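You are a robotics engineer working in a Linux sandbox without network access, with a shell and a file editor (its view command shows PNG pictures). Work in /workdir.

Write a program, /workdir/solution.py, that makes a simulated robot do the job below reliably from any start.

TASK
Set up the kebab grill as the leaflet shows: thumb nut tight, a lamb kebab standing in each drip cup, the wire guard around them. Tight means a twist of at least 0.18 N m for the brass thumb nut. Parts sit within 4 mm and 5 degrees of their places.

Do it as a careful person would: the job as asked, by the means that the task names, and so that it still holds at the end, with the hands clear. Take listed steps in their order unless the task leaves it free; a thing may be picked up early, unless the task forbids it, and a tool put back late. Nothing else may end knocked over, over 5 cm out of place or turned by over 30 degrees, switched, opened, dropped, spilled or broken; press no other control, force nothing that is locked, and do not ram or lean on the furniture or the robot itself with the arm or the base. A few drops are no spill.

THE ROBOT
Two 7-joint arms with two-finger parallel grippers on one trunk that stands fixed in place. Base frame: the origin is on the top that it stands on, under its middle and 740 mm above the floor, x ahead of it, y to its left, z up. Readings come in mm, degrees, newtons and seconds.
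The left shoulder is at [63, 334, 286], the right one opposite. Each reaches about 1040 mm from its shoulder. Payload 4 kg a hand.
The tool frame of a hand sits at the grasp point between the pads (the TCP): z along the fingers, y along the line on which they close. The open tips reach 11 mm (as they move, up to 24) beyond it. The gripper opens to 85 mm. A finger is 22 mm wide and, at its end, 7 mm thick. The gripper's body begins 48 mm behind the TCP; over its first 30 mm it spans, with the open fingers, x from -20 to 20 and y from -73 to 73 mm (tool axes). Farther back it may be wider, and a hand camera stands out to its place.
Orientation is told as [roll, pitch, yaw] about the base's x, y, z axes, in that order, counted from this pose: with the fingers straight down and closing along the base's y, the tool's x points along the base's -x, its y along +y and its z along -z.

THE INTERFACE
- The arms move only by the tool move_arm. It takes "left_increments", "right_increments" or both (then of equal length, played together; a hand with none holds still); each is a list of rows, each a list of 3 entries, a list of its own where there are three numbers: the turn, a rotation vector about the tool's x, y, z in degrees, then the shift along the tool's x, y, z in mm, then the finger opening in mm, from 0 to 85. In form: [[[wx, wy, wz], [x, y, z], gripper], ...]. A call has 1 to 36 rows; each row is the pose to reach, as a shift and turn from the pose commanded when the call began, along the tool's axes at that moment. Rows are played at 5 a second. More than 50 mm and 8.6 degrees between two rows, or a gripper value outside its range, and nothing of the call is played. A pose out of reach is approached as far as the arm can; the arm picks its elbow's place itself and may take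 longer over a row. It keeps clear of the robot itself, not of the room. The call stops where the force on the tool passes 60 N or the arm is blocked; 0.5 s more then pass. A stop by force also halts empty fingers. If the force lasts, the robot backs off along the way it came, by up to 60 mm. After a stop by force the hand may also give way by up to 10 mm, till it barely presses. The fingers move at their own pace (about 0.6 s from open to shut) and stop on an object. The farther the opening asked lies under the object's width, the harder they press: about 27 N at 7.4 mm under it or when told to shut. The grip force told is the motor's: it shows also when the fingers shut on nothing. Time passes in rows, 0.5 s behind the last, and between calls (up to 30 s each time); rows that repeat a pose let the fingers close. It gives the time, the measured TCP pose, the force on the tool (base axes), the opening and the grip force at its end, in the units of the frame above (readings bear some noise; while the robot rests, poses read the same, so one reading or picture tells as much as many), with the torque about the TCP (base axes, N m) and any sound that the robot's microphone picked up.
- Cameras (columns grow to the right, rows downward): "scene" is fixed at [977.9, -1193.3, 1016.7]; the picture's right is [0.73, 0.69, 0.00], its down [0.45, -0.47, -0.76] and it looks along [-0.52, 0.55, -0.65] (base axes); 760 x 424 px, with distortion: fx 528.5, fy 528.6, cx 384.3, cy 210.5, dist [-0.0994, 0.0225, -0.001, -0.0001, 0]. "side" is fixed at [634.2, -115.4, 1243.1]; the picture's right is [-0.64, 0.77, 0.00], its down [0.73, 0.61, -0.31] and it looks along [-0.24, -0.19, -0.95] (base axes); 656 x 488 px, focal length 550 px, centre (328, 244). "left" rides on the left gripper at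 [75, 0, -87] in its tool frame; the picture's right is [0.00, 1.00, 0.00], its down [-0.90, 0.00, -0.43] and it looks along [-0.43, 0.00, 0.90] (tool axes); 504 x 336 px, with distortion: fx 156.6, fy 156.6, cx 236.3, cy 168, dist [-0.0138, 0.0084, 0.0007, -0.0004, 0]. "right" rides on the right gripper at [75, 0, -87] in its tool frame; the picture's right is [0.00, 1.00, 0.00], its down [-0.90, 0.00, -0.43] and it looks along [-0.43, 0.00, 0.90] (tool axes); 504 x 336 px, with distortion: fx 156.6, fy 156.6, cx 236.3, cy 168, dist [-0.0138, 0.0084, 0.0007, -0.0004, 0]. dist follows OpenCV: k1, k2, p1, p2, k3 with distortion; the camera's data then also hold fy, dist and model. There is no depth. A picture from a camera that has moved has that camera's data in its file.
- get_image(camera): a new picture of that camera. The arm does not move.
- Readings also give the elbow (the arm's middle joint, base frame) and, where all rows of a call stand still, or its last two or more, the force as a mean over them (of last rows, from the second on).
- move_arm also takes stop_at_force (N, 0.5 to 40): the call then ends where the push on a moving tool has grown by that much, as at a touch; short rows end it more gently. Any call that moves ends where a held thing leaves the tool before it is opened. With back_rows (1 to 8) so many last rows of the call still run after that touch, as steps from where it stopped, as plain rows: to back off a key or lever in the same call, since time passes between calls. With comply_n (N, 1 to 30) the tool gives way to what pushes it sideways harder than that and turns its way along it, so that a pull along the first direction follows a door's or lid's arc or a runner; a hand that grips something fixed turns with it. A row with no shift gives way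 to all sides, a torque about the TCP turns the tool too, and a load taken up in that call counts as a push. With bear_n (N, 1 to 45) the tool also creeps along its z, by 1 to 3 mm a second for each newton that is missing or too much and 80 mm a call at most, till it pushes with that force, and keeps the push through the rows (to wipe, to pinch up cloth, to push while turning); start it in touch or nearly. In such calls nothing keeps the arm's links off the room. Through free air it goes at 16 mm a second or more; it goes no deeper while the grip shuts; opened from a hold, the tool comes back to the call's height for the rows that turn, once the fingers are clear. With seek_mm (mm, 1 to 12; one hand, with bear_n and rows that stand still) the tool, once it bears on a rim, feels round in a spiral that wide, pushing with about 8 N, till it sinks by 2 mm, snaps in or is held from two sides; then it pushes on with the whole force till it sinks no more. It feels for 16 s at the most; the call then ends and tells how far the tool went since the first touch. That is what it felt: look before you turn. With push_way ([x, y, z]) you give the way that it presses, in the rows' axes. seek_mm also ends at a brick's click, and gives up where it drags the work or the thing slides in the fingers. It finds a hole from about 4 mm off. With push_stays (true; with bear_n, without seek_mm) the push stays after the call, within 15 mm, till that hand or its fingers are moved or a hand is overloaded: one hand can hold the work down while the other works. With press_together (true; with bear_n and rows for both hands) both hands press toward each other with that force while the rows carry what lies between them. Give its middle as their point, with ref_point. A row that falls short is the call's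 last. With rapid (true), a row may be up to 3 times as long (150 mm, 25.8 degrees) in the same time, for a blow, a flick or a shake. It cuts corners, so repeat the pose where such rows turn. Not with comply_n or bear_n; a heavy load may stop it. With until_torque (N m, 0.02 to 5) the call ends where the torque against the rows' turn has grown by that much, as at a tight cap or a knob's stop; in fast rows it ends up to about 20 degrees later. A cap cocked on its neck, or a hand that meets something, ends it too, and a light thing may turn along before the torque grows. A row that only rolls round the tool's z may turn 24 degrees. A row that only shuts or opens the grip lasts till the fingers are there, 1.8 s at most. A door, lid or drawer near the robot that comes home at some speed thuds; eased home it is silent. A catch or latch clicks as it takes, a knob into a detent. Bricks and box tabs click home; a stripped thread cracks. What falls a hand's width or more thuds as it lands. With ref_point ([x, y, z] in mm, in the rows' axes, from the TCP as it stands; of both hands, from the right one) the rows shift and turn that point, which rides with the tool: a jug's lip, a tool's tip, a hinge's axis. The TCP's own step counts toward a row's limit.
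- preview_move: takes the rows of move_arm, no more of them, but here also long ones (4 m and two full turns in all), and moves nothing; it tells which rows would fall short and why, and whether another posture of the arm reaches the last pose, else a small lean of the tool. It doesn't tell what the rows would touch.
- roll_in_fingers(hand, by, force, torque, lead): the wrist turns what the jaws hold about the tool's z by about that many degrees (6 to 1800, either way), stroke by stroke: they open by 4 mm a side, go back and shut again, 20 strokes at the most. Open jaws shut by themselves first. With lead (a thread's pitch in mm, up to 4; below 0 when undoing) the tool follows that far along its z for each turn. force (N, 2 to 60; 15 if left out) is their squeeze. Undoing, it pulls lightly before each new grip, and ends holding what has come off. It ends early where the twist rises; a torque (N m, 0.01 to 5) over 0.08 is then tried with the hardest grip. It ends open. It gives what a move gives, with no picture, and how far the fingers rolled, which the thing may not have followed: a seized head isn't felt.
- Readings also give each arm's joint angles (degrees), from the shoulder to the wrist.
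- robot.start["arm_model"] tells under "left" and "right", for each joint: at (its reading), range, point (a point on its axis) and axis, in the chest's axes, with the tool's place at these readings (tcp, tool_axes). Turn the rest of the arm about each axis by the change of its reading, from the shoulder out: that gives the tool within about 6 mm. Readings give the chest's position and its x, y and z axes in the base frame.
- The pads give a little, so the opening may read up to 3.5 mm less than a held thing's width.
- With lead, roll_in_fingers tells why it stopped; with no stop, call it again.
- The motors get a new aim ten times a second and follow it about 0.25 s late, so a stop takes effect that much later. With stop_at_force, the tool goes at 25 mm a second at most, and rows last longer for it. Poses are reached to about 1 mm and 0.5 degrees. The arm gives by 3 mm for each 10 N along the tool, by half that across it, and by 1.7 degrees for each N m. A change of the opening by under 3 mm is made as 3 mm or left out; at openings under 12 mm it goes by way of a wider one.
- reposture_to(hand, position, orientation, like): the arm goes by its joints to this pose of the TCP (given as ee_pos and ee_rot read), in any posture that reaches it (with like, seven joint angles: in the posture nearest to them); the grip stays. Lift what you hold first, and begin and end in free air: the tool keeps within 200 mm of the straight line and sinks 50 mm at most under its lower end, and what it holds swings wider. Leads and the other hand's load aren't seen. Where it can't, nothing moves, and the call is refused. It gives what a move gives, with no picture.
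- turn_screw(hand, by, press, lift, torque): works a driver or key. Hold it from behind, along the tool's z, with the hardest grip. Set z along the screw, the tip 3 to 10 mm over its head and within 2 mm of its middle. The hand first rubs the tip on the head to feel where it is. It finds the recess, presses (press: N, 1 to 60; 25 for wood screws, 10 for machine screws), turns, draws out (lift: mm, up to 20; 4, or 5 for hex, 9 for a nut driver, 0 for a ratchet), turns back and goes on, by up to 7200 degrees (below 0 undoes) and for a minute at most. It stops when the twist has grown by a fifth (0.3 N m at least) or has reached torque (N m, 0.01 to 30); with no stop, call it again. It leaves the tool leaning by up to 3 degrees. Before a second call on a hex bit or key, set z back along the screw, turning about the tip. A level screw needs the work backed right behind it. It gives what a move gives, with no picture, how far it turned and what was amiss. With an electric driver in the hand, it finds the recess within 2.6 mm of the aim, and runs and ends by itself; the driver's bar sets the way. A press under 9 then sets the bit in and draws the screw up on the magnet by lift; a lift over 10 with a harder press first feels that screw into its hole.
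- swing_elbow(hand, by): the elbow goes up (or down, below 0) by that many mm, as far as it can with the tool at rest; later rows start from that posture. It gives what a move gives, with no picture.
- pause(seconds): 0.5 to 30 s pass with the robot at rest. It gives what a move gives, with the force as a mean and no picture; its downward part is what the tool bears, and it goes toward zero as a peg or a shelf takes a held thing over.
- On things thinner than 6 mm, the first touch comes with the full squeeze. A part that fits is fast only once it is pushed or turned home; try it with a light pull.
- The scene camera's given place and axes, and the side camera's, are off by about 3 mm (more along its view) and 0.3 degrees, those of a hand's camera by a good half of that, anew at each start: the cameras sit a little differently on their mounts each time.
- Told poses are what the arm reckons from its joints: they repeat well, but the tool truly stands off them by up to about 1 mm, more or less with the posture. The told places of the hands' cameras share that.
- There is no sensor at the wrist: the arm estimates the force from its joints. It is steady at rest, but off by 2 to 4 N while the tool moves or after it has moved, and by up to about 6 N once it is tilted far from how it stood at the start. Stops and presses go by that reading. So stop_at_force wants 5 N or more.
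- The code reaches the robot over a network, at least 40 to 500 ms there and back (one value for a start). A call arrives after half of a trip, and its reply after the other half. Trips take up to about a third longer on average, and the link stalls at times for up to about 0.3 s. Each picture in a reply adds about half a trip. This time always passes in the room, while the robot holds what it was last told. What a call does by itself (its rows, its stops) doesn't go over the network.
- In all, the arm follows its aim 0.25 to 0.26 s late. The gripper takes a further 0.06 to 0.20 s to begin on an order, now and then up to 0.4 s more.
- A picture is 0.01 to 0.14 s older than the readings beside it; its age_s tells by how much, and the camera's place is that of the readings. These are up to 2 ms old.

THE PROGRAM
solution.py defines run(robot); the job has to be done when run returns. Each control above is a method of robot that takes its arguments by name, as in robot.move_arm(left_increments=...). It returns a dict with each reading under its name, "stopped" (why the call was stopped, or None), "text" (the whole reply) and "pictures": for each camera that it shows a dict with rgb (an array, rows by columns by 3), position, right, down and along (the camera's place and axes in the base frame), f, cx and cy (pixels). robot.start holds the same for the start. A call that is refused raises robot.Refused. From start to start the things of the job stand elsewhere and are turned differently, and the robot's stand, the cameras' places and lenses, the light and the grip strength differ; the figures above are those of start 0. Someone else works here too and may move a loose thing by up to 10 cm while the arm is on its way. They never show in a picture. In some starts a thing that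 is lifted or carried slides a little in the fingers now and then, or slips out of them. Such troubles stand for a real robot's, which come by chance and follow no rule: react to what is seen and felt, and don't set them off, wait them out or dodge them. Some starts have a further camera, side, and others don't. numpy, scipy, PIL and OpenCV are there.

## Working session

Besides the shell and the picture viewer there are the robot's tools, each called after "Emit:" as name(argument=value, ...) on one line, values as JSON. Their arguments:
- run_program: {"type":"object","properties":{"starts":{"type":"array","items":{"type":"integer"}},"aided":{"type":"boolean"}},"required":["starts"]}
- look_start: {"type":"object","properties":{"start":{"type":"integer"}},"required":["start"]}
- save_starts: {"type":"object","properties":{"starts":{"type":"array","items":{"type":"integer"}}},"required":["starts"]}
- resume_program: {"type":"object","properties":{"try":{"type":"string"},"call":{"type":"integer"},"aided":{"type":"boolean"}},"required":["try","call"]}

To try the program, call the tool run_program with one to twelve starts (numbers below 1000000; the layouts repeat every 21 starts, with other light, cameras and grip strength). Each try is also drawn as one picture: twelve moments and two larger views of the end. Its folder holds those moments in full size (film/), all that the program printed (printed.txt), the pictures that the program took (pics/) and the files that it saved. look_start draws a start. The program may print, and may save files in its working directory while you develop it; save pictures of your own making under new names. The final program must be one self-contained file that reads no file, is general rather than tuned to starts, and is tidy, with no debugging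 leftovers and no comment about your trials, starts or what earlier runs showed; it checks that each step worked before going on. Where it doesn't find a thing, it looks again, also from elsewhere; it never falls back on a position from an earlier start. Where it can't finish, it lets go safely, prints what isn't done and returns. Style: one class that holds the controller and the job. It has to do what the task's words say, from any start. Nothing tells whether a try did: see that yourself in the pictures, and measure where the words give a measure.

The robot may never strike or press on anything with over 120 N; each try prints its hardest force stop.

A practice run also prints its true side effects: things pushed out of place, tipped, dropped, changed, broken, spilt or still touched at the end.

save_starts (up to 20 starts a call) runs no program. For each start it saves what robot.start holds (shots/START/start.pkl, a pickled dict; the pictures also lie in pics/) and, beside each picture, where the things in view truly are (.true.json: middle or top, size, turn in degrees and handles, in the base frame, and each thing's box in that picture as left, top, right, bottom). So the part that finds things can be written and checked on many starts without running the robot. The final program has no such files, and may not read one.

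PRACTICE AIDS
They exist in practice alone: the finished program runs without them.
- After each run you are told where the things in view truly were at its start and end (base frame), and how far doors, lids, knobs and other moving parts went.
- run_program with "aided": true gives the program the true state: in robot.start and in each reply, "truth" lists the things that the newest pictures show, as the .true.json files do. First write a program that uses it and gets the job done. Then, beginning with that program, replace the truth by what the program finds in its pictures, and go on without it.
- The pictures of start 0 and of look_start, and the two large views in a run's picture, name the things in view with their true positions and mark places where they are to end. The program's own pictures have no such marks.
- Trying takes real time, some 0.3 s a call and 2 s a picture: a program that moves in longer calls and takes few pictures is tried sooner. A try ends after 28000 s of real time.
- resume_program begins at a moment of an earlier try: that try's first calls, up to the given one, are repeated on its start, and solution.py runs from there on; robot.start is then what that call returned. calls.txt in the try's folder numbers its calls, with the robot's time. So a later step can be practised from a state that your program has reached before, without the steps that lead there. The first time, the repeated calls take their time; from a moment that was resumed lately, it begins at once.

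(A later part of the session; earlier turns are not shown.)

```bash
cd /workdir && cat dev/src/0_head.py dev/src/7_job.py
```

```text
"""Set up the kebab grill as its leaflet shows.

Lengths are in mm and angles in degrees. Poses are 4x4 frames in the robot's base frame. A part's
frame has its origin in the middle of its foot and z along its axis.
"""
import contextlib
import itertools
from types import SimpleNamespace as Item

import cv2
import numpy as np
from scipy import ndimage, optimize
from scipy.spatial.transform import Rotation

HANDS = ('left', 'right')
UP = np.array([0., 0., 1.])

# The robot.
UPPER_ARM, FOREARM, WRIST = 420.8, 314.4, 309.4
PAD_HALF, FINGER_LINK = 11., 57.15
CAMERA = np.array([75., 0., -87.])
HAND_BOXES = [((62, 98), (-24, 24), (-118, -83)), ((38, 62), (-15, 15), (-120, -105)),
              ((-56, -31), (-22, 22), (-125, -82)), ((55, 85), (-45, 45), (-190, -145))]
HAND_DRUMS = [(38, -100), (38, -120), (46, -142), (46, -175), (46, -210), (46, -250), (50, -300)]
EFFORT = np.array([7., 1., 1., 5., 5., 3.])
STAND = [(0., 0., 50., -1., 130.), (-60., 0., 40., -1., 130.), (-105., 0., 40., -1., 1500.)]

# The grill.
BASE_RADIUS, PLATE_RADIUS, PLATE_Z, STUD_Z, GUARD_RADIUS = 107., 94., 48., 204., 97.5
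SEATS, SEAT_CIRCLE, SEAT_RADIUS, SEAT_Z = 7, 68., 18., 54.
BOARD_HALF, BOARD_Z = np.array([124., 148.]), 10.
RACK_HALF, RACK_Z, HOLE_Z = np.array([110., 46.]), 35., 10.
HOLES = np.array([(30. * index, 26. * (-1) ** index, 0.) for index in range(-3, 4)])
NUT_Z, NUT_TORQUE = 196., .35
CUBES = np.array([46., 75., 104., 133.])
# The cubes and slices of a kebab from the tip up: middle, half sizes, tilts and twist, and how red and how yellow each is.
PIECES = np.array([(-.7, -.7, 48.2, 11., 10.1, 11., 2.1, -2.8, .3, 1., 0.), (-.2, .2, 62.5, 11.9, 11., 2.8, -3.2, -1.5, 38.9, -.7, .5),
                   (.5, .3, 74.6, 10.5, 9.7, 10., -2.7, .3, 72.7, 1., 0.), (-.1, -.2, 88.7, 10.7, 11.6, 2.3, 4.3, -1., 22.4, 0., 0.),
                   (.3, .5, 103.5, 9.5, 10.4, 10.5, -2., 1., 57.9, 1., 0.), (-.1, -.1, 116.9, 11.5, 10.5, 2.4, 5.1, -2.9, 6.7, .1, 1.),
                   (-.1, .8, 130.7, 10.2, 9.3, 9.7, -2.8, -1.4, 42.2, 1., 0.)])

# Each kind of part as a stack of cylinders (radius, from, to).
SHAPES = {
    'ring': [(26., 0., 10.), (17., 10., 17.)],
    'tube': [(23., 0., 130.)],
    'cap': [(17.5, 0., 6.), (25., 6., 14.)],
    'nut': [(7.5, 0., 5.), (14.7, 5., 16.)],
    'cup': [(15., 0., 8.), (23.3, 8., 20.), (6.5, 20., 34.)],
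    'kebab': [(2.25, 0., 36.), (13.5, 36., 141.), (6.3, 141., 180.)],
    'guard': [(100., 0., 148.)],
}
# What shows of each in a picture: rims (radius, height, weight; a weight under 0 marks a lower rim,
# of which the near half shows), a dark hole (height, radius in it, radius on its wall, weight) and
# straight sides (radius, from, to, weight).
MARKS = {
    'ring': Item(rims=[(26.2, 10., .4), (26.2, 0., -.1), (8.8, 17.3, .25), (17., 17.3, .1)], hole=(17., 6., 13., .2),
                 sides=None),
    'tube': Item(rims=[(23., 130., .35), (18.3, 130., .2), (23., 0., -.15)], hole=None, sides=(23., 5., 125., .5)),
    'cap': Item(rims=[(25.2, 13.5, .55), (25.2, 6., -.1), (3., 14., .15)], hole=(14., 1., 7., .25), sides=None),
    'nut': Item(rims=[(14.5, 16., .55), (14.5, 4., -.1), (3., 16., .15)], hole=(16., 1., 7., .25), sides=None),
    'cup': Item(rims=[(23.7, 20.5, .6), (4., 33.7, .3)], hole=(33.7, 2., 5.7, .15), sides=None),
    'kebab': Item(rims=[(6., 180., .4)], hole=None, sides=(6.2, 146., 177., .6)),
    'guard': Item(rims=[(99., 148., .3), (96., 148., .25), (96., 132., .15), (97.5, 75., .25), (97.5, 12., .25)], hole=None,
                  sides=None),
}
# How each is gripped: height of the pads' lowest corner over the foot, length of the contact above
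# it, finger gap before the grip, width in the grip, opening asked (what may break is pressed less),
# and the tool's leans, the preferred one first.
GRIPS = {
    'ring': Item(low=2.5, length=8., gap=68., width=50., shut=43., tilts=(40, 44, -54, -58)),
    'tube': Item(low=98., length=30., gap=68., width=46., shut=38., tilts=(0, 15, -15, 30, -30)),
    'cap': Item(low=3.5, length=14., gap=68., width=50., shut=0., tilts=(0, 15, -15, 30, -30)),
    'nut': Item(low=4.5, length=12., gap=50., width=29., shut=0., tilts=(0, 15, -15, 30, -30)),
    'cup': Item(low=22., length=12., gap=32., width=13., shut=0., tilts=(22, 15, 30, 38, 46, 54, -30, -38)),
    'kebab': Item(low=148., length=32., gap=34., width=12.5, shut=7., tilts=(15, 0, 25)),
    'guard': Item(low=120., length=28., gap=30., width=4.5, shut=0., tilts=(0, 18, -18, 33, -33)),
}
# Where the pads may hold a part that lies awkwardly (from, to, width), and the tilts at which it may
# be set down on the way, the better ones first: let go at one of the first group, it falls upright.
ZONES = {'ring': [(0., 10., 50.)], 'tube': [(70., 125., 46.)], 'cap': [(6., 14., 50.)], 'nut': [(5., 16., 29.)],
         'cup': [(21., 34., 13.), (8., 20., 46.), (0., 8., 30.)], 'guard': [],
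         'kebab': [(148., 180., 12.5), *((cube - 9, cube + 9, 27.) for cube in CUBES)]}
RESTS = {'ring': [(0, 25, 45, 60), (66,), (85,), (180,)], 'cap': [(0, 25, 45, 60, 70), (78,), (180,)],
         'nut': [(0, 25, 45, 58), (66, 90), (180,)], 'cup': [(0, 20, 35), (60, 80), (138,)],
         'tube': [(0,), (90,)], 'kebab': [(90,)], 'guard': [(0,)]}
# Where each goes: the height of its foot, and how far over that it is aimed, first can catch, and
# may seem to stand when it is home.
PLACES = {
    'ring': Item(z=48., drop=175., entry=130., slack=3.),
    'tube': Item(z=58., drop=168., entry=7., slack=4.),
    'cap': Item(z=182., drop=45., entry=22., slack=3.),
    'nut': Item(z=201., drop=30., entry=3., slack=3.),
    'cup': Item(z=48., drop=40., entry=6., slack=3.),
    'kebab': Item(z=58., drop=45., entry=24., slack=6.),
    'guard': Item(z=40., drop=222., entry=8., slack=7.5),
}


class KebabGrill:
    """The controller of the two arms and the job that they do."""

    def __init__(self, robot):
        self.robot, self.now = robot, robot.start
        self.shoulder = {hand: self.now['chest position'] + np.array([60., side, 0.])
                         for hand, side in zip(HANDS, (330., -330.))}
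        self.aim = {hand: self.pose(hand) for hand in HANDS}
        self.gap, self.opening = dict.fromkeys(HANDS, 85.), dict.fromkeys(HANDS, 85.)
        self.load, self.mount, self.busy, self.doubt = dict.fromkeys(HANDS), {}, None, None
        self.grill, self.front, self.area, self.board, self.rack = None, 0., None, None, None
        self.parts, self.cups, self.unknown, self.misses, self.tried, self.balked = [], {}, [], [], [], []


    # ---------------------------------------------------------------- taking a part

    def holds(self, hand, grip):
        if grip.shut is None:
            return self.now[hand + '_grasp_force'] > 3.
        return abs(self.now[hand + '_opening'] - grip.width - .5) < 3.5

    def squeeze(self, hand, part, grip):
        """Shut the fingers on a part. Meat must not be crushed: it is gripped step by step, and a kebab's
        handle only once nothing wider is in the way."""
        steps = np.arange(30., 16., -3.1) if grip.shut is None else [19., grip.shut] if part.kind == 'kebab' else [grip.shut]
        for opening in steps:
            self.fingers(hand, opening)
            if self.now[hand + '_grasp_force'] > 6:
                break
        return self.holds(hand, grip)

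    def check_hold(self, hand):
        if not self.holds(hand, self.load[hand].grip):
            raise RuntimeError(f'the {self.load[hand].kind} slipped out')

    def take(self, plan):
        """Look closely, grip and lift. Returns the plan that was followed, or None if a new one is needed."""
        part, hand, kind = plan.part, plan.hand, plan.part.kind
        planned = part.pose = plan.pick @ np.linalg.inv(plan.grip.local)
        large = kind == 'guard' or kind in ('tube', 'kebab') and part.pose[2, 2] < .7
        views = self.look(self.top(part), 220. if large else 170., (hand,), self.bearing(plan.pick[:3, 0]), 20. * (kind == 'kebab'))
        if views:
            self.examine(part, views)
        if np.abs(self.apply(part.pose - planned, self.part_points(kind))).max() > 4:
            plan = self.plan(part, plan.grips, [plan.goal], (hand,))
            if plan is None:
                return None
            planned = part.pose = plan.pick @ np.linalg.inv(plan.grip.local)
        self.misses.append(plan.pick)
        self.opening[hand] = self.gap[hand] = plan.grip.gap
        if not self.travel(hand, self.shifted(plan.pick, 65 * UP)):
            raise RuntimeError(f'there is no clear way to the {kind}')
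        self.examine(part, views + [self.snap(hand)])
        pick = part.pose @ np.linalg.inv(planned) @ plan.pick
        away = UP - pick[2, 1] * pick[:3, 1]
        near = self.shifted(pick, 28 * away)
        self.move(hand, near, 12., stop_at_force=9)
        self.settle(hand, near)
        self.move(hand, self.shifted(self.aim[hand], -28 * away), 4., stop_at_force=8)
        if np.linalg.norm(self.pose(hand)[:3, 3] - pick[:3, 3]) < 4:
            if self.squeeze(hand, part, plan.grip):
                self.misses.pop()
                self.lift(hand, part, plan.grip)
                return plan
            self.fingers(hand, plan.grip.gap)
        self.move(hand, self.shifted(self.aim[hand], 65 * away), 20.)
        raise RuntimeError(f'the fingers did not get hold of the {kind}')

    def lift(self, hand, part, grip):
        """Note how the part sits between the pads, and raise it."""
        racked = part.kind == 'kebab' and self.stands('kebab', part.pose)
        hold = np.linalg.inv(self.pose(hand)) @ part.pose
        if part.kind != 'guard':
            axis = hold[:3, 2] * [1, 0, 1] / np.hypot(hold[0, 2], hold[2, 2])
            hold = self.nudged(hold, grip.pivot, np.r_[0., 0., 0., self.swing(hold[:3, 2], axis)])
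            hold[1, 3] = 0.
        vars(part).update(hold=hold, grip=grip, origin=self.aim[hand], hole=None, seat=None, mishaps=0)
        self.load[hand] = part
        self.rise(hand, 75. if racked else 45.)
        self.check_hold(hand)
        if part.kind in ('kebab', 'guard'):
            view = self.snap(hand)
            self.refit_hold(part, view)
            if racked and part.pose[2, 3] < RACK_Z:
                part.hole = self.find_hole(view, part.pose[:3, 3] * [1, 1, 0])

    def find_hole(self, view, near):
        """Where the tip of a kebab stood in the rack, by the dark hole that it has left."""
        spots = self.grid(near - 11, near + 11, .5).reshape(-1, 3)
        spots, around = spots[np.linalg.norm(spots - near, axis=1) < 11], self.flat(np.arange(0., 360., 45.))
        hole, rim = (self.sample(self.hue(view, 'light'), self.project(view, spots[:, None] + RACK_Z * UP + radius * around))
                     for radius in (.7, 6.))
        return spots[np.argmax(np.quantile(rim, .25, axis=1) - hole.mean(axis=1))] + HOLE_Z * UP

    # ---------------------------------------------------------------- placing a part

    def plumb(self, tool, hold, foot):
        """The tool pose near `tool` that has the held part upright with its foot at `foot`."""
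        axes = (tool @ hold)[:3, :3]
        return self.frame(foot, self.turn(self.swing(axes[:, 2], UP)) @ axes) @ np.linalg.inv(hold)

    def refit_hold(self, part, view):
        """See how the part sits in the fingers now; the picture tells little along its line of sight."""
        if part.kind == 'guard':
            return self.refit_guard(part, view)
        if part.kind == 'kebab':
            return self.refit_kebab(part, view) if part.grip.shut else None
        pose, side, none = view.tool @ part.hold, view.tool[:3, 1], np.zeros(3)
        ray = pose[:3, 3] + MARKS[part.kind].rims[0][1] * pose[:3, 2] - view.pose[:3, 3]
        across = np.cross(side, ray / np.linalg.norm(ray))
        shifts = [np.r_[2.5 * across, none], np.r_[.5 * side, none]]
        (shifted, score), (turned, better) = (
            self.fit([view], part.kind, self.fit([view], part.kind, pose, freedoms, 1., 8)[0], np.array(freedoms) / 2, 0., 8)
            for freedoms in (shifts, shifts + [np.r_[none, 5 * side]]))
        part.hold = np.linalg.inv(view.tool) @ (turned if better > score + .1 * (part.kind != 'tube') else shifted)

    def refit_guard(self, part, view):
        """The guard hangs from its rim and may sag or swing any way."""
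        spread, best = np.array([3., 1.5, 3., 7., 6., 3.]), np.zeros(6)

        def swung(trials):
            return self.frame(trials[..., :3], self.turn(trials[..., 3:])) @ part.hold

        for soft, share in ((2.5, 1.), (1., .4), (0., .2)):
            best, top = self.climb(lambda trials: self.match(view, 'guard', view.tool @ swung(trials), soft)
                                   - .003 * ((trials / spread) ** 2).sum(axis=1), best, share * spread, 10, 300)
        part.hold = swung(best)
        if top < .2 or abs(part.hold[1, 2]) > .11:
            raise RuntimeError('the guard hangs askew')

    def kebab_hulls(self):
        """Points round each piece of a kebab and round its handle, in its own frame."""
        corners, bevels = np.array(list(itertools.product((-1, 1), repeat=3))), np.r_[np.eye(3), (1 - np.eye(3)) / 2 ** .5]
        hulls = [(corners[:, None] * (piece[3:6] - radius + radius * bevels)).reshape(-1, 3)
                 @ (self.turn([*piece[6:8], 0.]) @ self.spin(piece[8])).T + piece[:3]
                 for piece, radius in zip(PIECES, itertools.cycle((3.5, .6)))]
        around = self.flat(np.arange(0., 360., 30.))
        handle = [radius * around + z * UP for radius, z in ((3.5, 147.6), (5.5, 150.1), (6.2, 154.6), (6.2, 180.))]
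        return np.array(hulls + [np.vstack(handle)])

    def painter(self, view, pose, fine, coarse):
        """A measure for a kebab near `pose`: it is drawn, and its colours are weighed with the picture's between two blurs."""
        red, green, blue = np.moveaxis(self.blur(view.rgb, .5), -1, 0)
        tints = np.dstack([(red - green) / (red + green + 30), (green - blue) / (green + blue + 30) / 2])
        tints = (self.blur(tints, fine) - self.blur(tints, coarse)) * self.in_sight(view)[..., None]
        low = np.round(self.project(view, pose[:3, 3] + 100 * pose[:3, 2]) - [30, 90]).astype(int)
        tints = cv2.warpAffine(tints, np.c_[3 * np.eye(2), 1 - 3 * low], (180, 510), flags=cv2.INTER_CUBIC)
        tints, hulls, colours = cv2.split(tints), self.kebab_hulls(), np.zeros((2, 256), np.float32)
        colours[:, 1:len(hulls)] = PIECES[:, 9:].T

        def measure(poses):
            pixels = self.project(view, self.apply(poses[:, None], hulls))
            scores = []
            for pieces in np.round(8 * (3 * (pixels - low) + 1)).astype(np.int32):
                drawing = np.zeros(tints[0].shape, np.uint8)
                for label, piece in enumerate(pieces, 1):
                    cv2.fillConvexPoly(drawing, cv2.convexHull(piece), label, cv2.LINE_8, 3)
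                scores.append(sum(np.vdot(cv2.LUT(drawing, colour), tint) for colour, tint in zip(colours, tints)))
< truncated lines 257-265 >
...ahead, likely = np.cross(side, pose[:3, 2]), np.array([1.5, 1.5, .8, 4., .6, 1e3])

        def moved(trials):
            changes = np.c_[trials[:, :3] @ [ahead, pose[:3, 2], side], trials[:, 3:5] @ [side, ahead]]
            return self.nudged(pose, 165., changes) @ self.frame(axes=self.spin(trials[:, 5]))

        def score(*blurs):
            measure = self.painter(view, pose, *blurs)
            return lambda trials: measure(moved(trials)) - .4 * np.log1p((trials / likely) ** 2).sum(axis=1)

        rough, fine = score(1.2, 5.), score(.3, 1.8)
        trials = np.array(list(itertools.product([0.], (-20, -13, -7, 0, 6), [0.], np.arange(-20., 21., 2.5), [0.], (0, 22, 45, 67))))
        best, _ = max((self.climb(rough, trial, [2., 3., .3, 1.5, .2, 15.], 6, 48) for trial in trials[np.argsort(-rough(trials))[:3]]),
                      key=lambda fit: fit[1])
        best, _ = max((self.climb(fine, best + spin * np.eye(6)[5], [1.2, 1.5, .5, .7, .4, 5.], 8, 80) for spin in range(0, 360, 90)),
                      key=lambda fit: fit[1])
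        best, part.score = self.climb(fine, best, [.8, .8, .4, .4, .3, 2.], 12, 100)
        if part.score > 10:
            part.hold = np.linalg.inv(view.tool) @ moved(best[None])[0]

    def height(self, hand, goal):
        """How far the foot of the held part is over its place."""
        return (self.pose(hand) @ self.load[hand].hold)[2, 3] - goal.pose[2, 3]

    def lower(self, hand, goal, height, step):
        """Let the held part down to `height` over its place, or till it bears. Returns whether it does."""
        stopped = self.move(hand, self.shifted(self.aim[hand], (height - self.height(hand, goal)) * UP), step, stop_at_force=7)
        self.check_hold(hand)
        return stopped

    def feel_in(self, hand):
        """Feel round for the hole or the rim under the held part."""
        self.play(hand, np.array([self.aim[hand]] * 3), bear_n=8, seek_mm=4, push_way=(-self.aim[hand][2, :3]).tolist())
        self.aim[hand] = self.pose(hand)

    def touch(self, hand, goal, pose):
        """Bring the held part over the tool pose `pose` and let it down. Returns its height then."""
        over = self.shifted(pose, max(self.height(hand, goal), goal.entry + 7) * UP)
        self.move(hand, self.shifted(self.aim[hand], (over[2, 3] - self.aim[hand][2, 3]) * UP), 10.)
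        self.move(hand, over, 10.)
        self.settle(hand, over, 1.)
        if self.height(hand, goal) < goal.entry + 9 or not self.lower(hand, goal, goal.entry + 7, 10.):
            self.settle(hand, self.shifted(pose, (goal.entry + 7) * UP))
            self.lower(hand, goal, -8., 2.5 if goal.entry > 50 else 1.4)
        return self.height(hand, goal)

    def sight(self, hand, part, goal):
        """The tool pose that has the held part in its place, by a picture; by another one if the part has slipped."""
        for _ in range(3):
            before, view = part.hold, self.snap(hand)
            self.refit_hold(part, view)
            if goal.final and part.kind != 'guard' and self.track([view]) > 15:
                raise RuntimeError('the grill was moved')
            place = self.goal(part.kind, goal.seat) if goal.final else goal
            pose = self.plumb(self.aim[hand], part.hold, place.pose[:3, 3])
            if np.linalg.norm((part.hold - before)[:3, 3]) < 5:
                break
            self.move(hand, self.shifted(pose, max(goal.drop, self.height(hand, goal)) * UP), 10.)
        return pose

    def insert(self, hand, part, goal):
        """Aim the held part and let it down all the way, feeling for its place if it catches."""
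        for _ in range(3):
            pose, depth = self.sight(hand, part, goal), PLACES[part.kind].slack
            if part.kind == 'nut':
                depth = self.touch(hand, goal, self.shifted(pose, 4.5 * pose[:3, 1])) - 1.4
            if depth < self.touch(hand, goal, pose) < goal.entry + 6:
                self.feel_in(hand)
                self.lower(hand, goal, -8., 2.5 if goal.entry > 50 else 1.4)
            height = self.height(hand, goal)
            if height < depth:
                return
            self.move(hand, self.shifted(self.aim[hand], (goal.drop - height if part.kind == 'guard' else 18) * UP), 10.)
        raise RuntimeError(f'the {part.kind} does not go into its place')

    def spear(self, hand, kebab, goal):
        """Let the held kebab down into its hole; if its tip catches, try all round. A picture has to show
        that it went into the hole, not down beside the cup's sleeve."""
        for aside in np.r_[np.zeros((1, 3)), 3 * self.flat([180., 0., 60., 240., 120., 300.])]:
            pose = self.sight(hand, kebab, goal)
            hole = (pose @ kebab.hold)[:2, 3]
            height = self.touch(hand, goal, self.shifted(pose, self.spin(self.bearing(pose[:3, 0])) @ aside))
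            if height < PLACES['kebab'].slack:
                self.refit_hold(kebab, self.snap(hand))
                if np.linalg.norm((self.pose(hand) @ kebab.hold)[:2, 3] - hole) < 6 and abs(self.height(hand, goal)) < 8:
                    return
            self.move(hand, self.shifted(self.aim[hand], (goal.drop - height) * UP), 10.)
        raise RuntimeError('the kebab does not go into its place')

    def release(self, hand, spread):
        part = self.load[hand]
        part.pose = self.pose(hand) @ part.hold
        self.fingers(hand, min(part.grip.width + spread, 85.))
        self.load[hand] = None

    def carry(self, hand, pose):
        if not self.travel(hand, pose):
            raise RuntimeError(f'there is no clear way for the {self.load[hand].kind}')
        self.check_hold(hand)

    def put(self, hand, goal, pose):
        """Bring the held part to its place on the grill, with the tool at about `pose`, let go and see that it's there."""
        part = self.load[hand]
        part.seat = goal.seat
        self.carry(hand, self.plumb(pose, part.hold, goal.pose[:3, 3] + goal.drop * UP))
        (self.spear if part.kind == 'kebab' else self.insert)(hand, part, goal)
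        self.release(hand, goal.spread)
        tight = part.kind == 'nut' and self.tighten(hand, part)
        self.rise(hand, 50.)
        if not (tight if part.kind == 'nut' else self.seated(part)):
            raise RuntimeError(f'the {part.kind} does not sit as it should')
        part.placed, self.doubt = True, None
        if part.kind == 'cup':
            self.cups[goal.seat] = part

    def set_down(self, hand, pose, spread):
        """Let the held part down with the tool at `pose`, and let go."""
        self.carry(hand, self.shifted(pose, 45 * UP))
        self.move(hand, self.shifted(pose, 12 * UP), 8., stop_at_force=7)
        self.move(hand, self.shifted(pose, -2 * UP), 2., stop_at_force=7)
        if self.aim[hand][2, 3] > pose[2, 3] + 15:
            self.feel_in(hand)
        self.release(hand, spread)
        self.rise(hand, 50.)

    def seated(self, part):
        """Whether a look from above, or failing that a second one, shows the part in its place."""
        kind = part.kind
        for side in (None, self.bearing(self.middle(part) - self.grill)):
            top = self.goal(kind, part.seat).pose[:3, 3] + SHAPES[kind][-1][2] * UP
            slant = 20. * (kind == 'kebab' or side is not None)
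            views = self.look(top, 260. if kind in ('ring', 'cup') else 200., slant=slant, side=side)
            if not views:
                return side is None
            self.track(views)
            place = self.goal(kind, part.seat).pose
            if kind == 'kebab':
                views += self.look(top, 200., (self.busy,), slant=30., side=self.bearing(views[0].pose[:3, 3] - top) + 90)
                pose, score = self.fit_lean(views, place)
                sits = score > 4.2 and self.stands('kebab', pose)
            else:
                pose, score = self.fit(views, kind, place, np.eye(6)[:2] * 1.5, .7, 8, 48)
                sits = score > (.5 if kind == 'cup' else .3) and np.linalg.norm(pose[:3, 3] - place[:3, 3]) < 4.5
            if sits:
                part.pose = pose
                return True
        return False

    def fit_lean(self, views, upright):
        """A kebab that stands on its tip as the pictures have it lean, and how well it shows."""
        def leaning(trials):
            return upright @ self.frame(axes=self.turn(trials * [1, 1, 0]) @ self.spin(trials[:, 2]))

        def score(*blurs):
            measures = [self.painter(view, upright, *blurs) for view in views]
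            return lambda trials: np.mean([measure(leaning(trials)) for measure in measures], axis=0) - .05 * (trials[:, :2] ** 2).sum(1)

        best, _ = self.climb(score(1.2, 5.), np.zeros(3), [2.5, 2.5, 30.], 6, 64)
        best, top = self.climb(score(.3, 1.8), best, [1., 1., 15.], 6, 64)
        return leaning(best[None])[0], top

    def tighten(self, hand, nut):
        """Run the nut down its stud and turn the wrist back. Returns whether it took the twist twice in a row."""
        self.fingers(hand, GRIPS['nut'].gap)
        poses = self.alike('nut', self.frame(nut.pose[:3, 3])) @ self.grip_frame('nut', 0., 1.)
        pose = poses[np.argmax(poses[:, :3, 1] @ self.aim[hand][:3, 1])]
        self.move(hand, pose, 5.)
        self.settle(hand, pose)
        wrist, stops = self.now[hand + '_joint angles'][6], ''
        while not stops.endswith('xx') and len(stops) < 6:
            self.now = self.robot.roll_in_fingers(hand=hand, by=1080, force=15, torque=NUT_TORQUE, lead=1)
            stops += 'x' if any(word in (self.now['stopped'] or '') for word in ('twist', 'too hard')) else '-'
        self.aim[hand] = self.pose(hand)
        self.opening[hand] = self.gap[hand] = GRIPS['nut'].gap
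        self.move(hand, self.shifted(self.aim[hand], 25 * UP), 12.)
        back = np.sign(self.shoulder[hand][1]) * (wrist - self.now[hand + '_joint angles'][6])
        self.play(hand, self.aim[hand] @ self.frame(axes=self.spin(np.linspace(0., back, int(abs(back) / 8) + 2)[1:])))
        nut.pose[2, 3] = NUT_Z
        return stops.endswith('xx')

    # ---------------------------------------------------------------- the job

    def bring(self, kind):
        """Take a part of this kind to its place, or to a stopover. Till that is done, the part is in doubt,
        and then whatever may have leant on it."""
        self.doubt = self.loose(kind)[0]
        plan = self.choose(kind)
        self.doubt, origin = plan.part, self.middle(plan.part)
        plan = self.take(plan)
        if plan and plan.goal.final:
            self.put(plan.hand, plan.goal, plan.put)
        elif plan:
            self.set_down(plan.hand, plan.put, plan.goal.spread)
        if not plan:
            self.doubt = None
        elif plan.goal.final or plan.part.pose[2, 2] > .99:
            self.doubt = next((part for part in self.beside(origin) if part.fallen and abs(part.pose[2, 2]) < .98), None)

    def unload(self, hand):
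        """After a mishap: note where the part was lost, or put it back where it came from. A kebab is first tried at another seat."""
        part = self.load[hand]
        if not self.holds(hand, part.grip):
            self.release(hand, 25.)
            part.pose[2, 3] += min(self.sunk(part.pose, self.part_points(part.kind)) + 10, 0.)
            self.rise(hand, 40.)
            return
        self.balked.append((part.kind, part.seat))
        self.rise(hand, 20.)
        part.mishaps += 1
        if part.kind == 'kebab' and part.seat is not None and part.mishaps < 3:
            held = Item(local=np.linalg.inv(part.hold), width=part.grip.width)
            for goal in self.goals('kebab'):
                rating, pose = self.best_put(hand, part, held, goal)
                if rating > 0:
                    return self.put(hand, goal, pose)
        if part.hole is None:
            return self.set_down(hand, part.origin, part.grip.gap - part.grip.width)
        hole = Item(pose=self.frame(part.hole), drop=50., entry=RACK_Z - HOLE_Z, final=False)
        self.carry(hand, self.plumb(part.origin, part.hold, part.hole + hole.drop * UP))
        self.spear(hand, part, hole)
        self.release(hand, 12.)
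        self.rise(hand, 50.)

    def prepare(self):
        """Get the arms ready and learn where everything is, keeping over the tallest part meanwhile."""
        views = [self.view_of(picture, camera) for camera, picture in self.robot.start['pictures'].items()]
        self.unknown = [(0., 0., 3000., -1., 195.)]
        for hand in HANDS:
            self.unwind(hand)
        self.find_grill(views)
        for hand in HANDS[::1 if self.busy == 'left' else -1]:
            self.check_camera(hand)
        self.survey()

    def work(self):
        """Place the parts in the leaflet's order. Whatever goes wrong, find out how things stand and go on.
        The grill is looked over when troubles pile up, and before the guard goes on."""
        least = np.inf
        while left := [kind for kind in PLACES for _ in range(self.wanted(kind))]:
            if len(left) < least:
                least, steps, troubles, review = len(left), 0, [], left == ['guard']
                tiles = [(x, y, 0.) for x in (30., -240.) for y in (-300., 300., 0., -600., 600.)]
            steps += 1
            self.unknown = self.part_posts(self.doubt) if self.doubt and not self.load[self.busy] else []
            if len(troubles) > 8 or steps > 40 or not tiles and not self.loose(left[0]):
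                raise RuntimeError(troubles[-1] if troubles and self.loose(left[0]) else f'the {left[0]} is not to be had')
            try:
                if self.load[self.busy]:
                    self.unload(self.busy)
                elif self.doubt:
                    point = self.middle(self.doubt)
                    self.forget(self.doubt)
                    self.doubt = None
                    self.search(point)
                elif review:
                    review = False
                    self.search(self.grill)
                elif self.loose(left[0]):
                    self.bring(left[0])
                else:
                    self.search(self.grill + tiles.pop(0))
            except (RuntimeError, self.robot.Refused) as error:
                troubles.append(error)
                review = len(troubles) % 2 == 0

    def run(self):
        try:
            self.prepare()
            self.work()
        except Exception as error:
            print('Not done:', ', '.join(f'{self.wanted(kind)} {kind}' for kind in PLACES if self.wanted(kind)), f'({error})')
        for hand in HANDS:
            with contextlib.suppress(RuntimeError, self.robot.Refused):
                if self.load[hand]:
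                    self.move(hand, self.shifted(self.aim[hand], -300 * UP), 5., stop_at_force=7)
                    self.release(hand, 20.)
                    self.rise(hand, 50.)
                self.rest(hand)


def run(robot):
    KebabGrill(robot).run()
```

```bash
cd /workdir && cat dev/src/1_motion.py
```

```text
    # ---------------------------------------------------------------- frames

    @staticmethod
    def frame(position=(0., 0., 0.), axes=np.eye(3)):
        position, axes = np.asarray(position, float), np.asarray(axes, float)
        out = np.zeros(np.broadcast_shapes(position.shape[:-1], axes.shape[:-2]) + (4, 4))
        out[..., :3, :3], out[..., :3, 3], out[..., 3, 3] = axes, position, 1.
        return out

    @staticmethod
    def shifted(pose, by):
        by = np.asarray(by, float)
        out = pose + np.zeros(by.shape[:-1] + (4, 4))
        out[..., :3, 3] += by
        return out

    @staticmethod
    def turn(vector):
        vector = np.asarray(vector, float)
        matrices = Rotation.from_rotvec(vector.reshape(-1, 3), degrees=True).as_matrix()
        return matrices.reshape(vector.shape[:-1] + (3, 3))

    @classmethod
    def spin(cls, angle):
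        return cls.turn(np.multiply.outer(angle, UP))

    @staticmethod
    def swing(start, end):
        """The shortest turn from one direction to another, as a rotation vector."""
        normal = np.cross(start, end)
        size = np.linalg.norm(normal, axis=-1, keepdims=True)
        angle = np.degrees(np.arctan2(size, np.sum(start * end, -1, keepdims=True)))
        return np.where(size > 1e-9, normal / np.maximum(size, 1e-9), [1., 0., 0.]) * angle

    @staticmethod
    def flat(angle):
        angle = np.radians(angle)
        return np.stack([np.cos(angle), np.sin(angle), np.zeros_like(angle)], -1)

    @staticmethod
    def bearing(vector):
        return np.degrees(np.arctan2(vector[..., 1], vector[..., 0]))

    @staticmethod
    def wrap(angle, period=360.):
        return (angle + period / 2) % period - period / 2

    @staticmethod
    def apply(pose, points):
        return points @ np.swapaxes(pose[..., :3, :3], -1, -2) + pose[..., None, :3, 3]

    @classmethod
    def facing(cls, heading, tilt=0.):
        """Tool axes with the camera toward `heading`; the wrist leans that way by `tilt`."""
        lean = cls.turn(np.multiply.outer(tilt, [0., -1., 0.]))
        return cls.spin(heading) @ np.diag([1., -1., -1.]) @ lean

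    @classmethod
    def line(cls, start, end, step=45., turn=8.):
        """Poses on the straight way to `end`, without `start`."""
        shift = end[:3, 3] - start[:3, 3]
        vector = Rotation.from_matrix(start[:3, :3].T @ end[:3, :3]).as_rotvec(degrees=True)
        count = int(np.ceil(max(np.linalg.norm(shift) / step, np.linalg.norm(vector) / turn, 1.)))
        share = np.arange(1, count + 1)[:, None] / count
        return cls.frame(start[:3, 3] + share * shift, start[:3, :3] @ cls.turn(share * vector))

    # ---------------------------------------------------------------- the arms

    def pose(self, hand):
        axes = Rotation.from_euler('xyz', self.now[hand + '_ee_rot'], degrees=True).as_matrix()
        return self.frame(self.now[hand + '_ee_pos'], axes @ np.diag([-1., 1., -1.]))

    def posture(self, hand, poses):
        """The elbow-up posture of tool poses, with `slack`, its least distance to a joint limit."""
        x, z = poses[..., :3, 0], poses[..., :3, 2]
        wrist = poses[..., :3, 3] - WRIST * z - self.shoulder[hand]
        span, radius = np.linalg.norm(wrist, axis=-1), np.hypot(wrist[..., 0], wrist[..., 1])
        azimuth = self.bearing(wrist)
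        out = self.flat(azimuth)
        cosine = (span ** 2 + UPPER_ARM ** 2 - FOREARM ** 2) / (2 * span * UPPER_ARM)
        rise = np.arctan2(wrist[..., 2], radius) + np.arccos(np.clip(cosine, -1, 1))
        elbow = UPPER_ARM * (np.cos(rise)[..., None] * out + np.sin(rise)[..., None] * UP)
        fore = (wrist - elbow) / np.linalg.norm(wrist - elbow, axis=-1, keepdims=True)
        normal, side = np.cross(fore, z), np.cross(UP, out)
        across = np.cross(z, normal)

        def angle(start, end, about):
            return np.degrees(np.arctan2(np.sum(np.cross(start, end) * about, -1), np.sum(start * end, -1)))

        bend = np.degrees(np.arccos(np.clip(np.sum(fore * z, -1), -1, 1)))
        twist, roll = angle(side, normal, fore), angle(across, x, z)
        slack = np.min([(span - 250) / 3, (724 - span) / 2, (radius - 110) / 3, bend - 14, 113 - bend,
                        115 - abs(twist), (150 - abs(roll)) / 2, (135 - abs(azimuth)) / 2], axis=0)
        mirror = np.sign(self.shoulder[hand][1])
        fold = np.degrees(rise - np.arctan2(fore[..., 2], np.sum(fore * out, -1)))
        joints = [-mirror * azimuth, 90 - np.degrees(rise), 0., fold, mirror * twist, bend, mirror * roll]
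        return Item(slack=slack, roll=roll, joints=joints,
                    elbow=elbow + self.shoulder[hand], wrist=wrist + self.shoulder[hand])

    @staticmethod
    def tip_reach(opening):
        """How far the finger tips stand beyond the TCP."""
        return np.sqrt(FINGER_LINK ** 2 - (opening / 2 - 6.) ** 2) - 33.2

    @classmethod
    def finger_boxes(cls, opening):
        """The fingers and their knuckles as boxes (x, y and z ranges) in the tool frame."""
        tip, half, wide = cls.tip_reach(opening), opening / 2, 61 + 12 * np.sqrt(opening / 85)
        finger = np.array([[(-11, 11), (half, half + 6.5), (tip - 7, tip)],
                           [(-11, 11), (half, half + 13.5), (tip - 42, tip - 7)],
                           [(-14, 14), (half + 3, half + 31), (tip - 62, tip - 46)]])
        return [*finger, *(finger * [[1], [-1], [1]]), np.array([(-20, 20), (-wide, wide), (-90, -48)])]

    @staticmethod
    def box_points(box, step):
        grid = np.stack(np.meshgrid(*[np.linspace(a, b, int(np.ceil(abs(b - a) / step)) + 1) for a, b in box],
                                    indexing='ij'), -1)
        inner = np.zeros(grid.shape[:3], bool)
        inner[1:-1, 1:-1, 1:-1] = True
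        return grid[~inner]

    @classmethod
    def hand_points(cls, *openings):
        """Points on the outside of the gripper, its camera and the wrist, in the tool frame."""
        boxes = [box for opening in openings for box in cls.finger_boxes(opening)[:-1]]
        boxes += [cls.finger_boxes(max(openings))[-1], *HAND_BOXES]
        drums = [radius * cls.flat(np.arange(0, 360, 22.5)) + z * UP for radius, z in HAND_DRUMS]
        return np.vstack([cls.box_points(box, 15.) for box in boxes] + drums)

    @classmethod
    def part_points(cls, kind):
        """Points on the outside of a part, in its own frame."""
        rings = []
        for radius, low, high in SHAPES[kind]:
            around = radius * cls.flat(np.linspace(0, 360, int(max(4, radius / 3)) + 2, endpoint=False))
            rings += [around + z * UP for z in np.linspace(low, high, int((high - low) / 40) + 2)]
        return np.vstack(rings)

    def body_points(self, hand):
        """The hand as it is now, with what it holds."""
        points, load = self.hand_points(self.gap[hand]), self.load[hand]
        if load is None:
            return points
        return np.vstack([points, self.apply(load.hold, self.part_points(load.kind))])

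    @staticmethod
    def distance(points, posts):
        """For each group of points, the least distance to upright cylinders (x, y, radius, from, to)."""
        low, high = points.min(axis=(0, 1)), points.max(axis=(0, 1))
        least = np.full(len(points), 60., np.float32)
        x, y, z = np.moveaxis(points.astype(np.float32), -1, 0).copy()
        for px, py, radius, bottom, top in np.asarray(posts, np.float32):
            reach = radius + 60
            if low[0] - reach < px < high[0] + reach and low[1] - reach < py < high[1] + reach and low[2] < top + 60:
                side = np.sqrt((x - px) ** 2 + (y - py) ** 2) - radius
                least = np.minimum(least, np.maximum(side, np.maximum(z - top, bottom - z)).min(axis=1))
        return least

    def fence(self, points):
        """How far points keep inside the work area; the room behind and beside it is unknown."""
        back, right, left = self.area
        x, y, z = np.moveaxis(points, -1, 0)
        over = np.minimum(60 + .45 * z, 180)
        low = np.minimum(x - back, np.minimum(y - right, left - y)) + over
        high = np.minimum(x - min(back - 180, -150), np.minimum(y - min(right - 180, -450), max(left + 180, 450) - y))
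        return np.maximum(low, np.minimum(high, z - 320)).min(axis=-1)

    def clearance(self, hand, poses, points, posts):
        """How far the given tool points and the forearm stay from the posts and the fence, for each pose."""
        arm, (back, right, left) = self.posture(hand, poses), self.area
        fore = arm.wrist[:, None] + np.linspace(0, 1, 5)[:, None] * (arm.elbow - arm.wrist)[:, None]
        thick = np.array(posts) + [0, 0, 48, -48, 48]
        own = np.hypot(*(thick[:, :2] - self.shoulder[hand][:2]).T) < 1
        points, (x, y, _) = self.apply(poses, points), arm.elbow.T
        return np.min([self.distance(points, posts), self.distance(fore, thick[~own]), self.fence(points), self.fence(fore) - 45,
                       x - max(back - 240, -130), y - min(right - 80, -385), max(left + 80, 385) - y], axis=0)

    def rest_pose(self, hand):
        """Where a hand waits: high, and well to its own side of the grill."""
        side = np.sign(self.shoulder[hand][1])
        aside = (self.grill[1] - self.shoulder[hand][1]) * side + 500 if self.grill is not None else 0.
        azimuth = side * np.clip(np.degrees(np.arcsin(np.clip(aside / 400, -1, 1))), -20, 70)
        return self.frame(self.shoulder[hand] * [1, 1, 0] + 400 * self.flat(azimuth) + 410 * UP, self.facing(azimuth))

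    def fixed_posts(self):
        return [(*self.shoulder[hand][:2], 62., -1., 350.) for hand in HANDS] + STAND

    def robot_posts(self, hand, moving=False):
        """The robot's stand and the other arm as posts; the other arm at rest, unless `hand` is moving now."""
        other = HANDS[hand == 'left']
        pose = self.aim[other] if moving else self.rest_pose(other)
        arm = self.posture(other, pose)
        joints = [self.shoulder[other], arm.elbow, arm.wrist, pose[:3, 3] - 60 * pose[:3, 2]]
        posts = self.fixed_posts()
        for start, end, radius in zip(joints, joints[1:], (70., 70., 100.)):
            posts += [(x, y, radius, z - 70, z + 70) for x, y, z in np.linspace(start, end, 5)]
        return posts

    def polar(self, hand, pose):
        """A tool pose as azimuth, radius and height about the arm's column, two leans and a spin."""
        offset = pose[:3, 3] - self.shoulder[hand]
        azimuth = self.bearing(offset)
        axes = self.spin(-azimuth) @ pose[:3, :3]
        lean = self.swing(-UP, axes[:, 2])
        roll = self.posture(hand, pose).roll
        spin = self.wrap(self.bearing(self.turn(-lean) @ axes[:, 0]) + roll) - roll
        return np.array([azimuth, np.hypot(*offset[:2]), pose[2, 3], lean[0], lean[1], spin])

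    def sweep(self, hand, knots):
        """Tool poses, one a row, through knots given as by `polar`."""
        pieces = []
        for start, end in zip(knots, knots[1:]):
            change = end - start
            length = np.linalg.norm([np.radians(change[0]) * max(start[1], end[1]), change[1], change[2]])
            angle = abs(change[0] + change[5]) + np.hypot(*change[3:5]) + abs(change[0]) * np.sin(
                np.radians(max(np.hypot(*start[3:5]), np.hypot(*end[3:5]))))
            count = int(np.ceil(max(length / 44, angle / 8.2) - 1e-3))
            pieces.append(start + np.arange(1, count + 1)[:, None] / max(count, 1) * change)
        way = np.vstack(pieces + [knots[-1]])
        position = self.shoulder[hand] * [1, 1, 0] + way[:, 1:2] * self.flat(way[:, 0]) + way[:, 2:3] * UP
        lean = self.turn(np.c_[way[:, 3:5], np.zeros(len(way))])
        return self.frame(position, self.spin(way[:, 0]) @ lean @ self.facing(way[:, 5]))

    def ways(self, first, last):
        """A family of ways between two knots, up, over and down; the shortest first."""
        def raised(knot, height, radius=None):
            knot = knot.copy()
            knot[2] = max(knot[2], height)
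            if radius:
                knot[1], knot[3:5] = radius, 0.
            return knot

        ways = []
        for height, rise, sink in itertools.product((0., 100., 160., 240., 290., 350., 420., 480.), (1., .5, 0.), (1., .5, 0.)):
            up, down = raised(first, first[2] + rise * (height - first[2])), raised(last, last[2] + sink * (height - last[2]))
            middles = [[], [raised((first + last) / 2, height)]]
            for radius in (380., 500.):
                middles += [[raised((first + last) / 2, height, radius)], [raised(first, height, radius), raised(last, height, radius)]]
            ways += [np.array([first, up, *middle, down, last]) for middle in middles]
        return sorted({tuple(np.round(way, 1).ravel()): way for way in ways}.values(),
                      key=lambda way: np.linalg.norm(np.diff(way, axis=0) * EFFORT, axis=1).sum())

    def wander(self, first, last, passable):
        """A way between two knots that grows from both ends by random steps till they meet, or None."""
        chance, trees = np.random.default_rng(0), ([[first]], [[last]])
        for side in itertools.islice(itertools.cycle((0, 1)), 300):
            way = trees[side][chance.integers(len(trees[side]))]
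            free = np.array([way[-1][0], 430., 330., 0., 0., way[-1][5] / 2])
            knot = way[-1] + chance.uniform(0., .7) * (free - way[-1] + 170 / EFFORT * chance.normal(size=6))
            if passable(np.array([way[-1], knot])):
                trees[side].append(way + [knot])
                other = min(trees[1 - side], key=lambda other: np.linalg.norm((other[-1] - knot) * EFFORT))
                if passable(np.array([knot, other[-1]])):
                    return np.array(way + [knot] + other[::-1])[::1 - 2 * side]
        return None

    def route(self, hand, start, goal, points, posts, middle=None):
        """A short way for the given tool points that keeps within reach and clear of the posts, or None.
        The `middle` of a load is kept back from the table's front edge if that can be done."""
        first, last, ends = self.polar(hand, start), self.polar(hand, goal), np.array([start, goal])
        slack = min(0., self.posture(hand, ends).slack.min() - 3)
        room = np.minimum(self.clearance(hand, ends, points, posts) - 2, 22.)

        def height(poses):
            body = self.apply(poses, points)
            return (body[..., 2] - self.floor(body, 12.)).min()

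        def passable(poses):
            away = np.linalg.norm(poses[:, None, :3, 3] - ends[:, :3, 3], axis=-1)
            needed = np.minimum((room + np.maximum(away - 150, 0) / 5).min(axis=1), 22.)
            return (self.posture(hand, poses).slack.min() >= slack and height(poses) >= lowest
                    and np.all(self.clearance(hand, poses, points, posts) >= needed))

        def kept_back(poses, margin):
            ahead = (np.r_[ends, poses] @ middle)[:, :1]
            return self.shifted(poses, np.minimum(max(*ahead[:2, 0], self.grill[0] + 40) + margin - ahead[2:], 0) * [1, 0, 0])

        lowest, ways = min(height(ends), 30.) - 1, self.ways(first, last)
        sweeps = itertools.chain((kept_back(self.sweep(hand, knots), margin) for margin in (0., 80.) * (middle is not None) for knots in ways),
                                 (self.sweep(hand, knots) for knots in ways))
        poses = next(filter(passable, sweeps), None)
        if poses is None:
            knots = self.wander(first, last, lambda knots: passable(self.sweep(hand, knots)))
            if knots is None:
                return None
            poses = self.sweep(hand, knots)
        return np.vstack([self.line(before, after, 49., 8.5) for before, after in zip([start, *poses], poses)])

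    def play(self, hand, poses, **options):
        """Send tool poses as rows. Returns whether the arm was stopped or fell short."""
        for first in range(0, len(poses), 20):
            rows = poses[first:first + 20]
            steps = np.linalg.inv(self.aim[hand]) @ rows
            turns = Rotation.from_matrix(steps[:, :3, :3]).as_rotvec(degrees=True)
            increments = [[turn.tolist(), step[:3, 3].tolist(), float(self.opening[hand])]
                          for turn, step in zip(turns, steps)]
            self.now = self.robot.move_arm(**{hand + '_increments': increments}, **options)
            reached = self.pose(hand)
            error = np.linalg.inv(rows[-1]) @ reached
            short = np.linalg.norm(error[:3, 3]) > 8 or Rotation.from_matrix(error[:3, :3]).magnitude() > .07
            if self.now['stopped'] or short:
                self.aim[hand] = reached
                return True
            self.aim[hand] = rows[-1]
        return False

    def move(self, hand, goal, step=45., **options):
        return self.play(hand, self.line(self.aim[hand], goal, step), **options)

    def fingers(self, hand, opening):
        """Open or shut the fingers and return the gap between them."""
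        self.opening[hand] = opening
        self.play(hand, np.array([self.aim[hand]] * 3))
        self.gap[hand] = float(np.clip(self.now[hand + '_opening'], 0, 85))
        return self.now[hand + '_opening']

    def settle(self, hand, goal, within=.35, tries=3):
        """Trim the tool's measured pose, or that of its load's foot, toward `goal`."""
        hold = self.load[hand].hold if self.load[hand] else np.eye(4)
        for _ in range(tries):
            error = ((goal - self.pose(hand)) @ hold)[:3, 3]
            if np.hypot(*error[:2]) < within:
                return
            self.move(hand, self.shifted(self.aim[hand], error))

    def raise_elbow(self, hand):
        """The elbow wanders as the arm moves; bring it back on top."""
        top = self.posture(hand, self.aim[hand]).elbow
        if np.linalg.norm(top - self.now[hand + '_elbow']) > 80:
            self.now = self.robot.swing_elbow(hand=hand, by=float(top[2] - self.now[hand + '_elbow'][2] + 20))

    def unwind(self, hand):
        """Rise, and get into the elbow-up posture that the planning counts on."""
        height = 470. if self.load[hand] else 390.
        self.move(hand, self.shifted(self.aim[hand], max(height - self.aim[hand][2, 3], 0.) * UP))
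        if np.abs(np.subtract(self.now[hand + '_joint angles'], self.posture(hand, self.aim[hand]).joints)).max() > 75:
            azimuth, radius = self.polar(hand, self.aim[hand])[:2]
            position = self.shoulder[hand] * [1, 1, 0] + np.clip(radius, 350, 450) * self.flat(azimuth) + (height + 20) * UP
            goal = self.frame(position, self.facing(azimuth))
            self.now = self.robot.reposture_to(
                hand=hand, position=position.tolist(), orientation=[0., 0., float(self.wrap(azimuth + 180))],
                like=[float(angle) for angle in self.posture(hand, goal).joints])
            self.aim[hand] = self.pose(hand)

    def rest(self, hand):
        goal = self.rest_pose(hand)
        return np.linalg.norm(self.aim[hand][:3, 3] - goal[:3, 3]) < 30 or self.follow(hand, goal)

    def travel(self, hand, goal):
        """Bring the other hand to rest and this one to `goal`. False if there is no clear way."""
        other = HANDS[hand == 'left']
        if not self.rest(other):
            self.rest(hand)
            self.rest(other)
        self.busy = hand
        return self.follow(hand, goal)

    def follow(self, hand, goal):
        load = self.load[hand]
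        middle = load and load.hold @ [0., 0., SHAPES[load.kind][-1][2] / 2, 1.]
        for _ in range(2):
            poses = self.route(hand, self.aim[hand], goal, self.body_points(hand), self.posts(hand, moving=True), middle)
            if poses is None:
                return False
            for piece in np.array_split(poses, -(-len(poses) // 16)):
                if self.play(hand, piece):
                    break
                self.raise_elbow(hand)
            else:
                return True
            if self.now['stopped']:
                raise RuntimeError(f"the {hand} hand was stopped on its way ({self.now['stopped']})")
            self.unwind(hand)
        return False

    def rise(self, hand, least):
        """Go straight up by `least`, and on till the hand and its load are clear of what stands about."""
        poses = self.shifted(self.aim[hand], np.arange(least, 260., 10.)[:, None] * UP)
        room = self.clearance(hand, poses, self.body_points(hand), self.posts(hand, moving=True))
        return self.move(hand, poses[np.argmax(room > min(room.max() - 1, 8.))], 18.)
```

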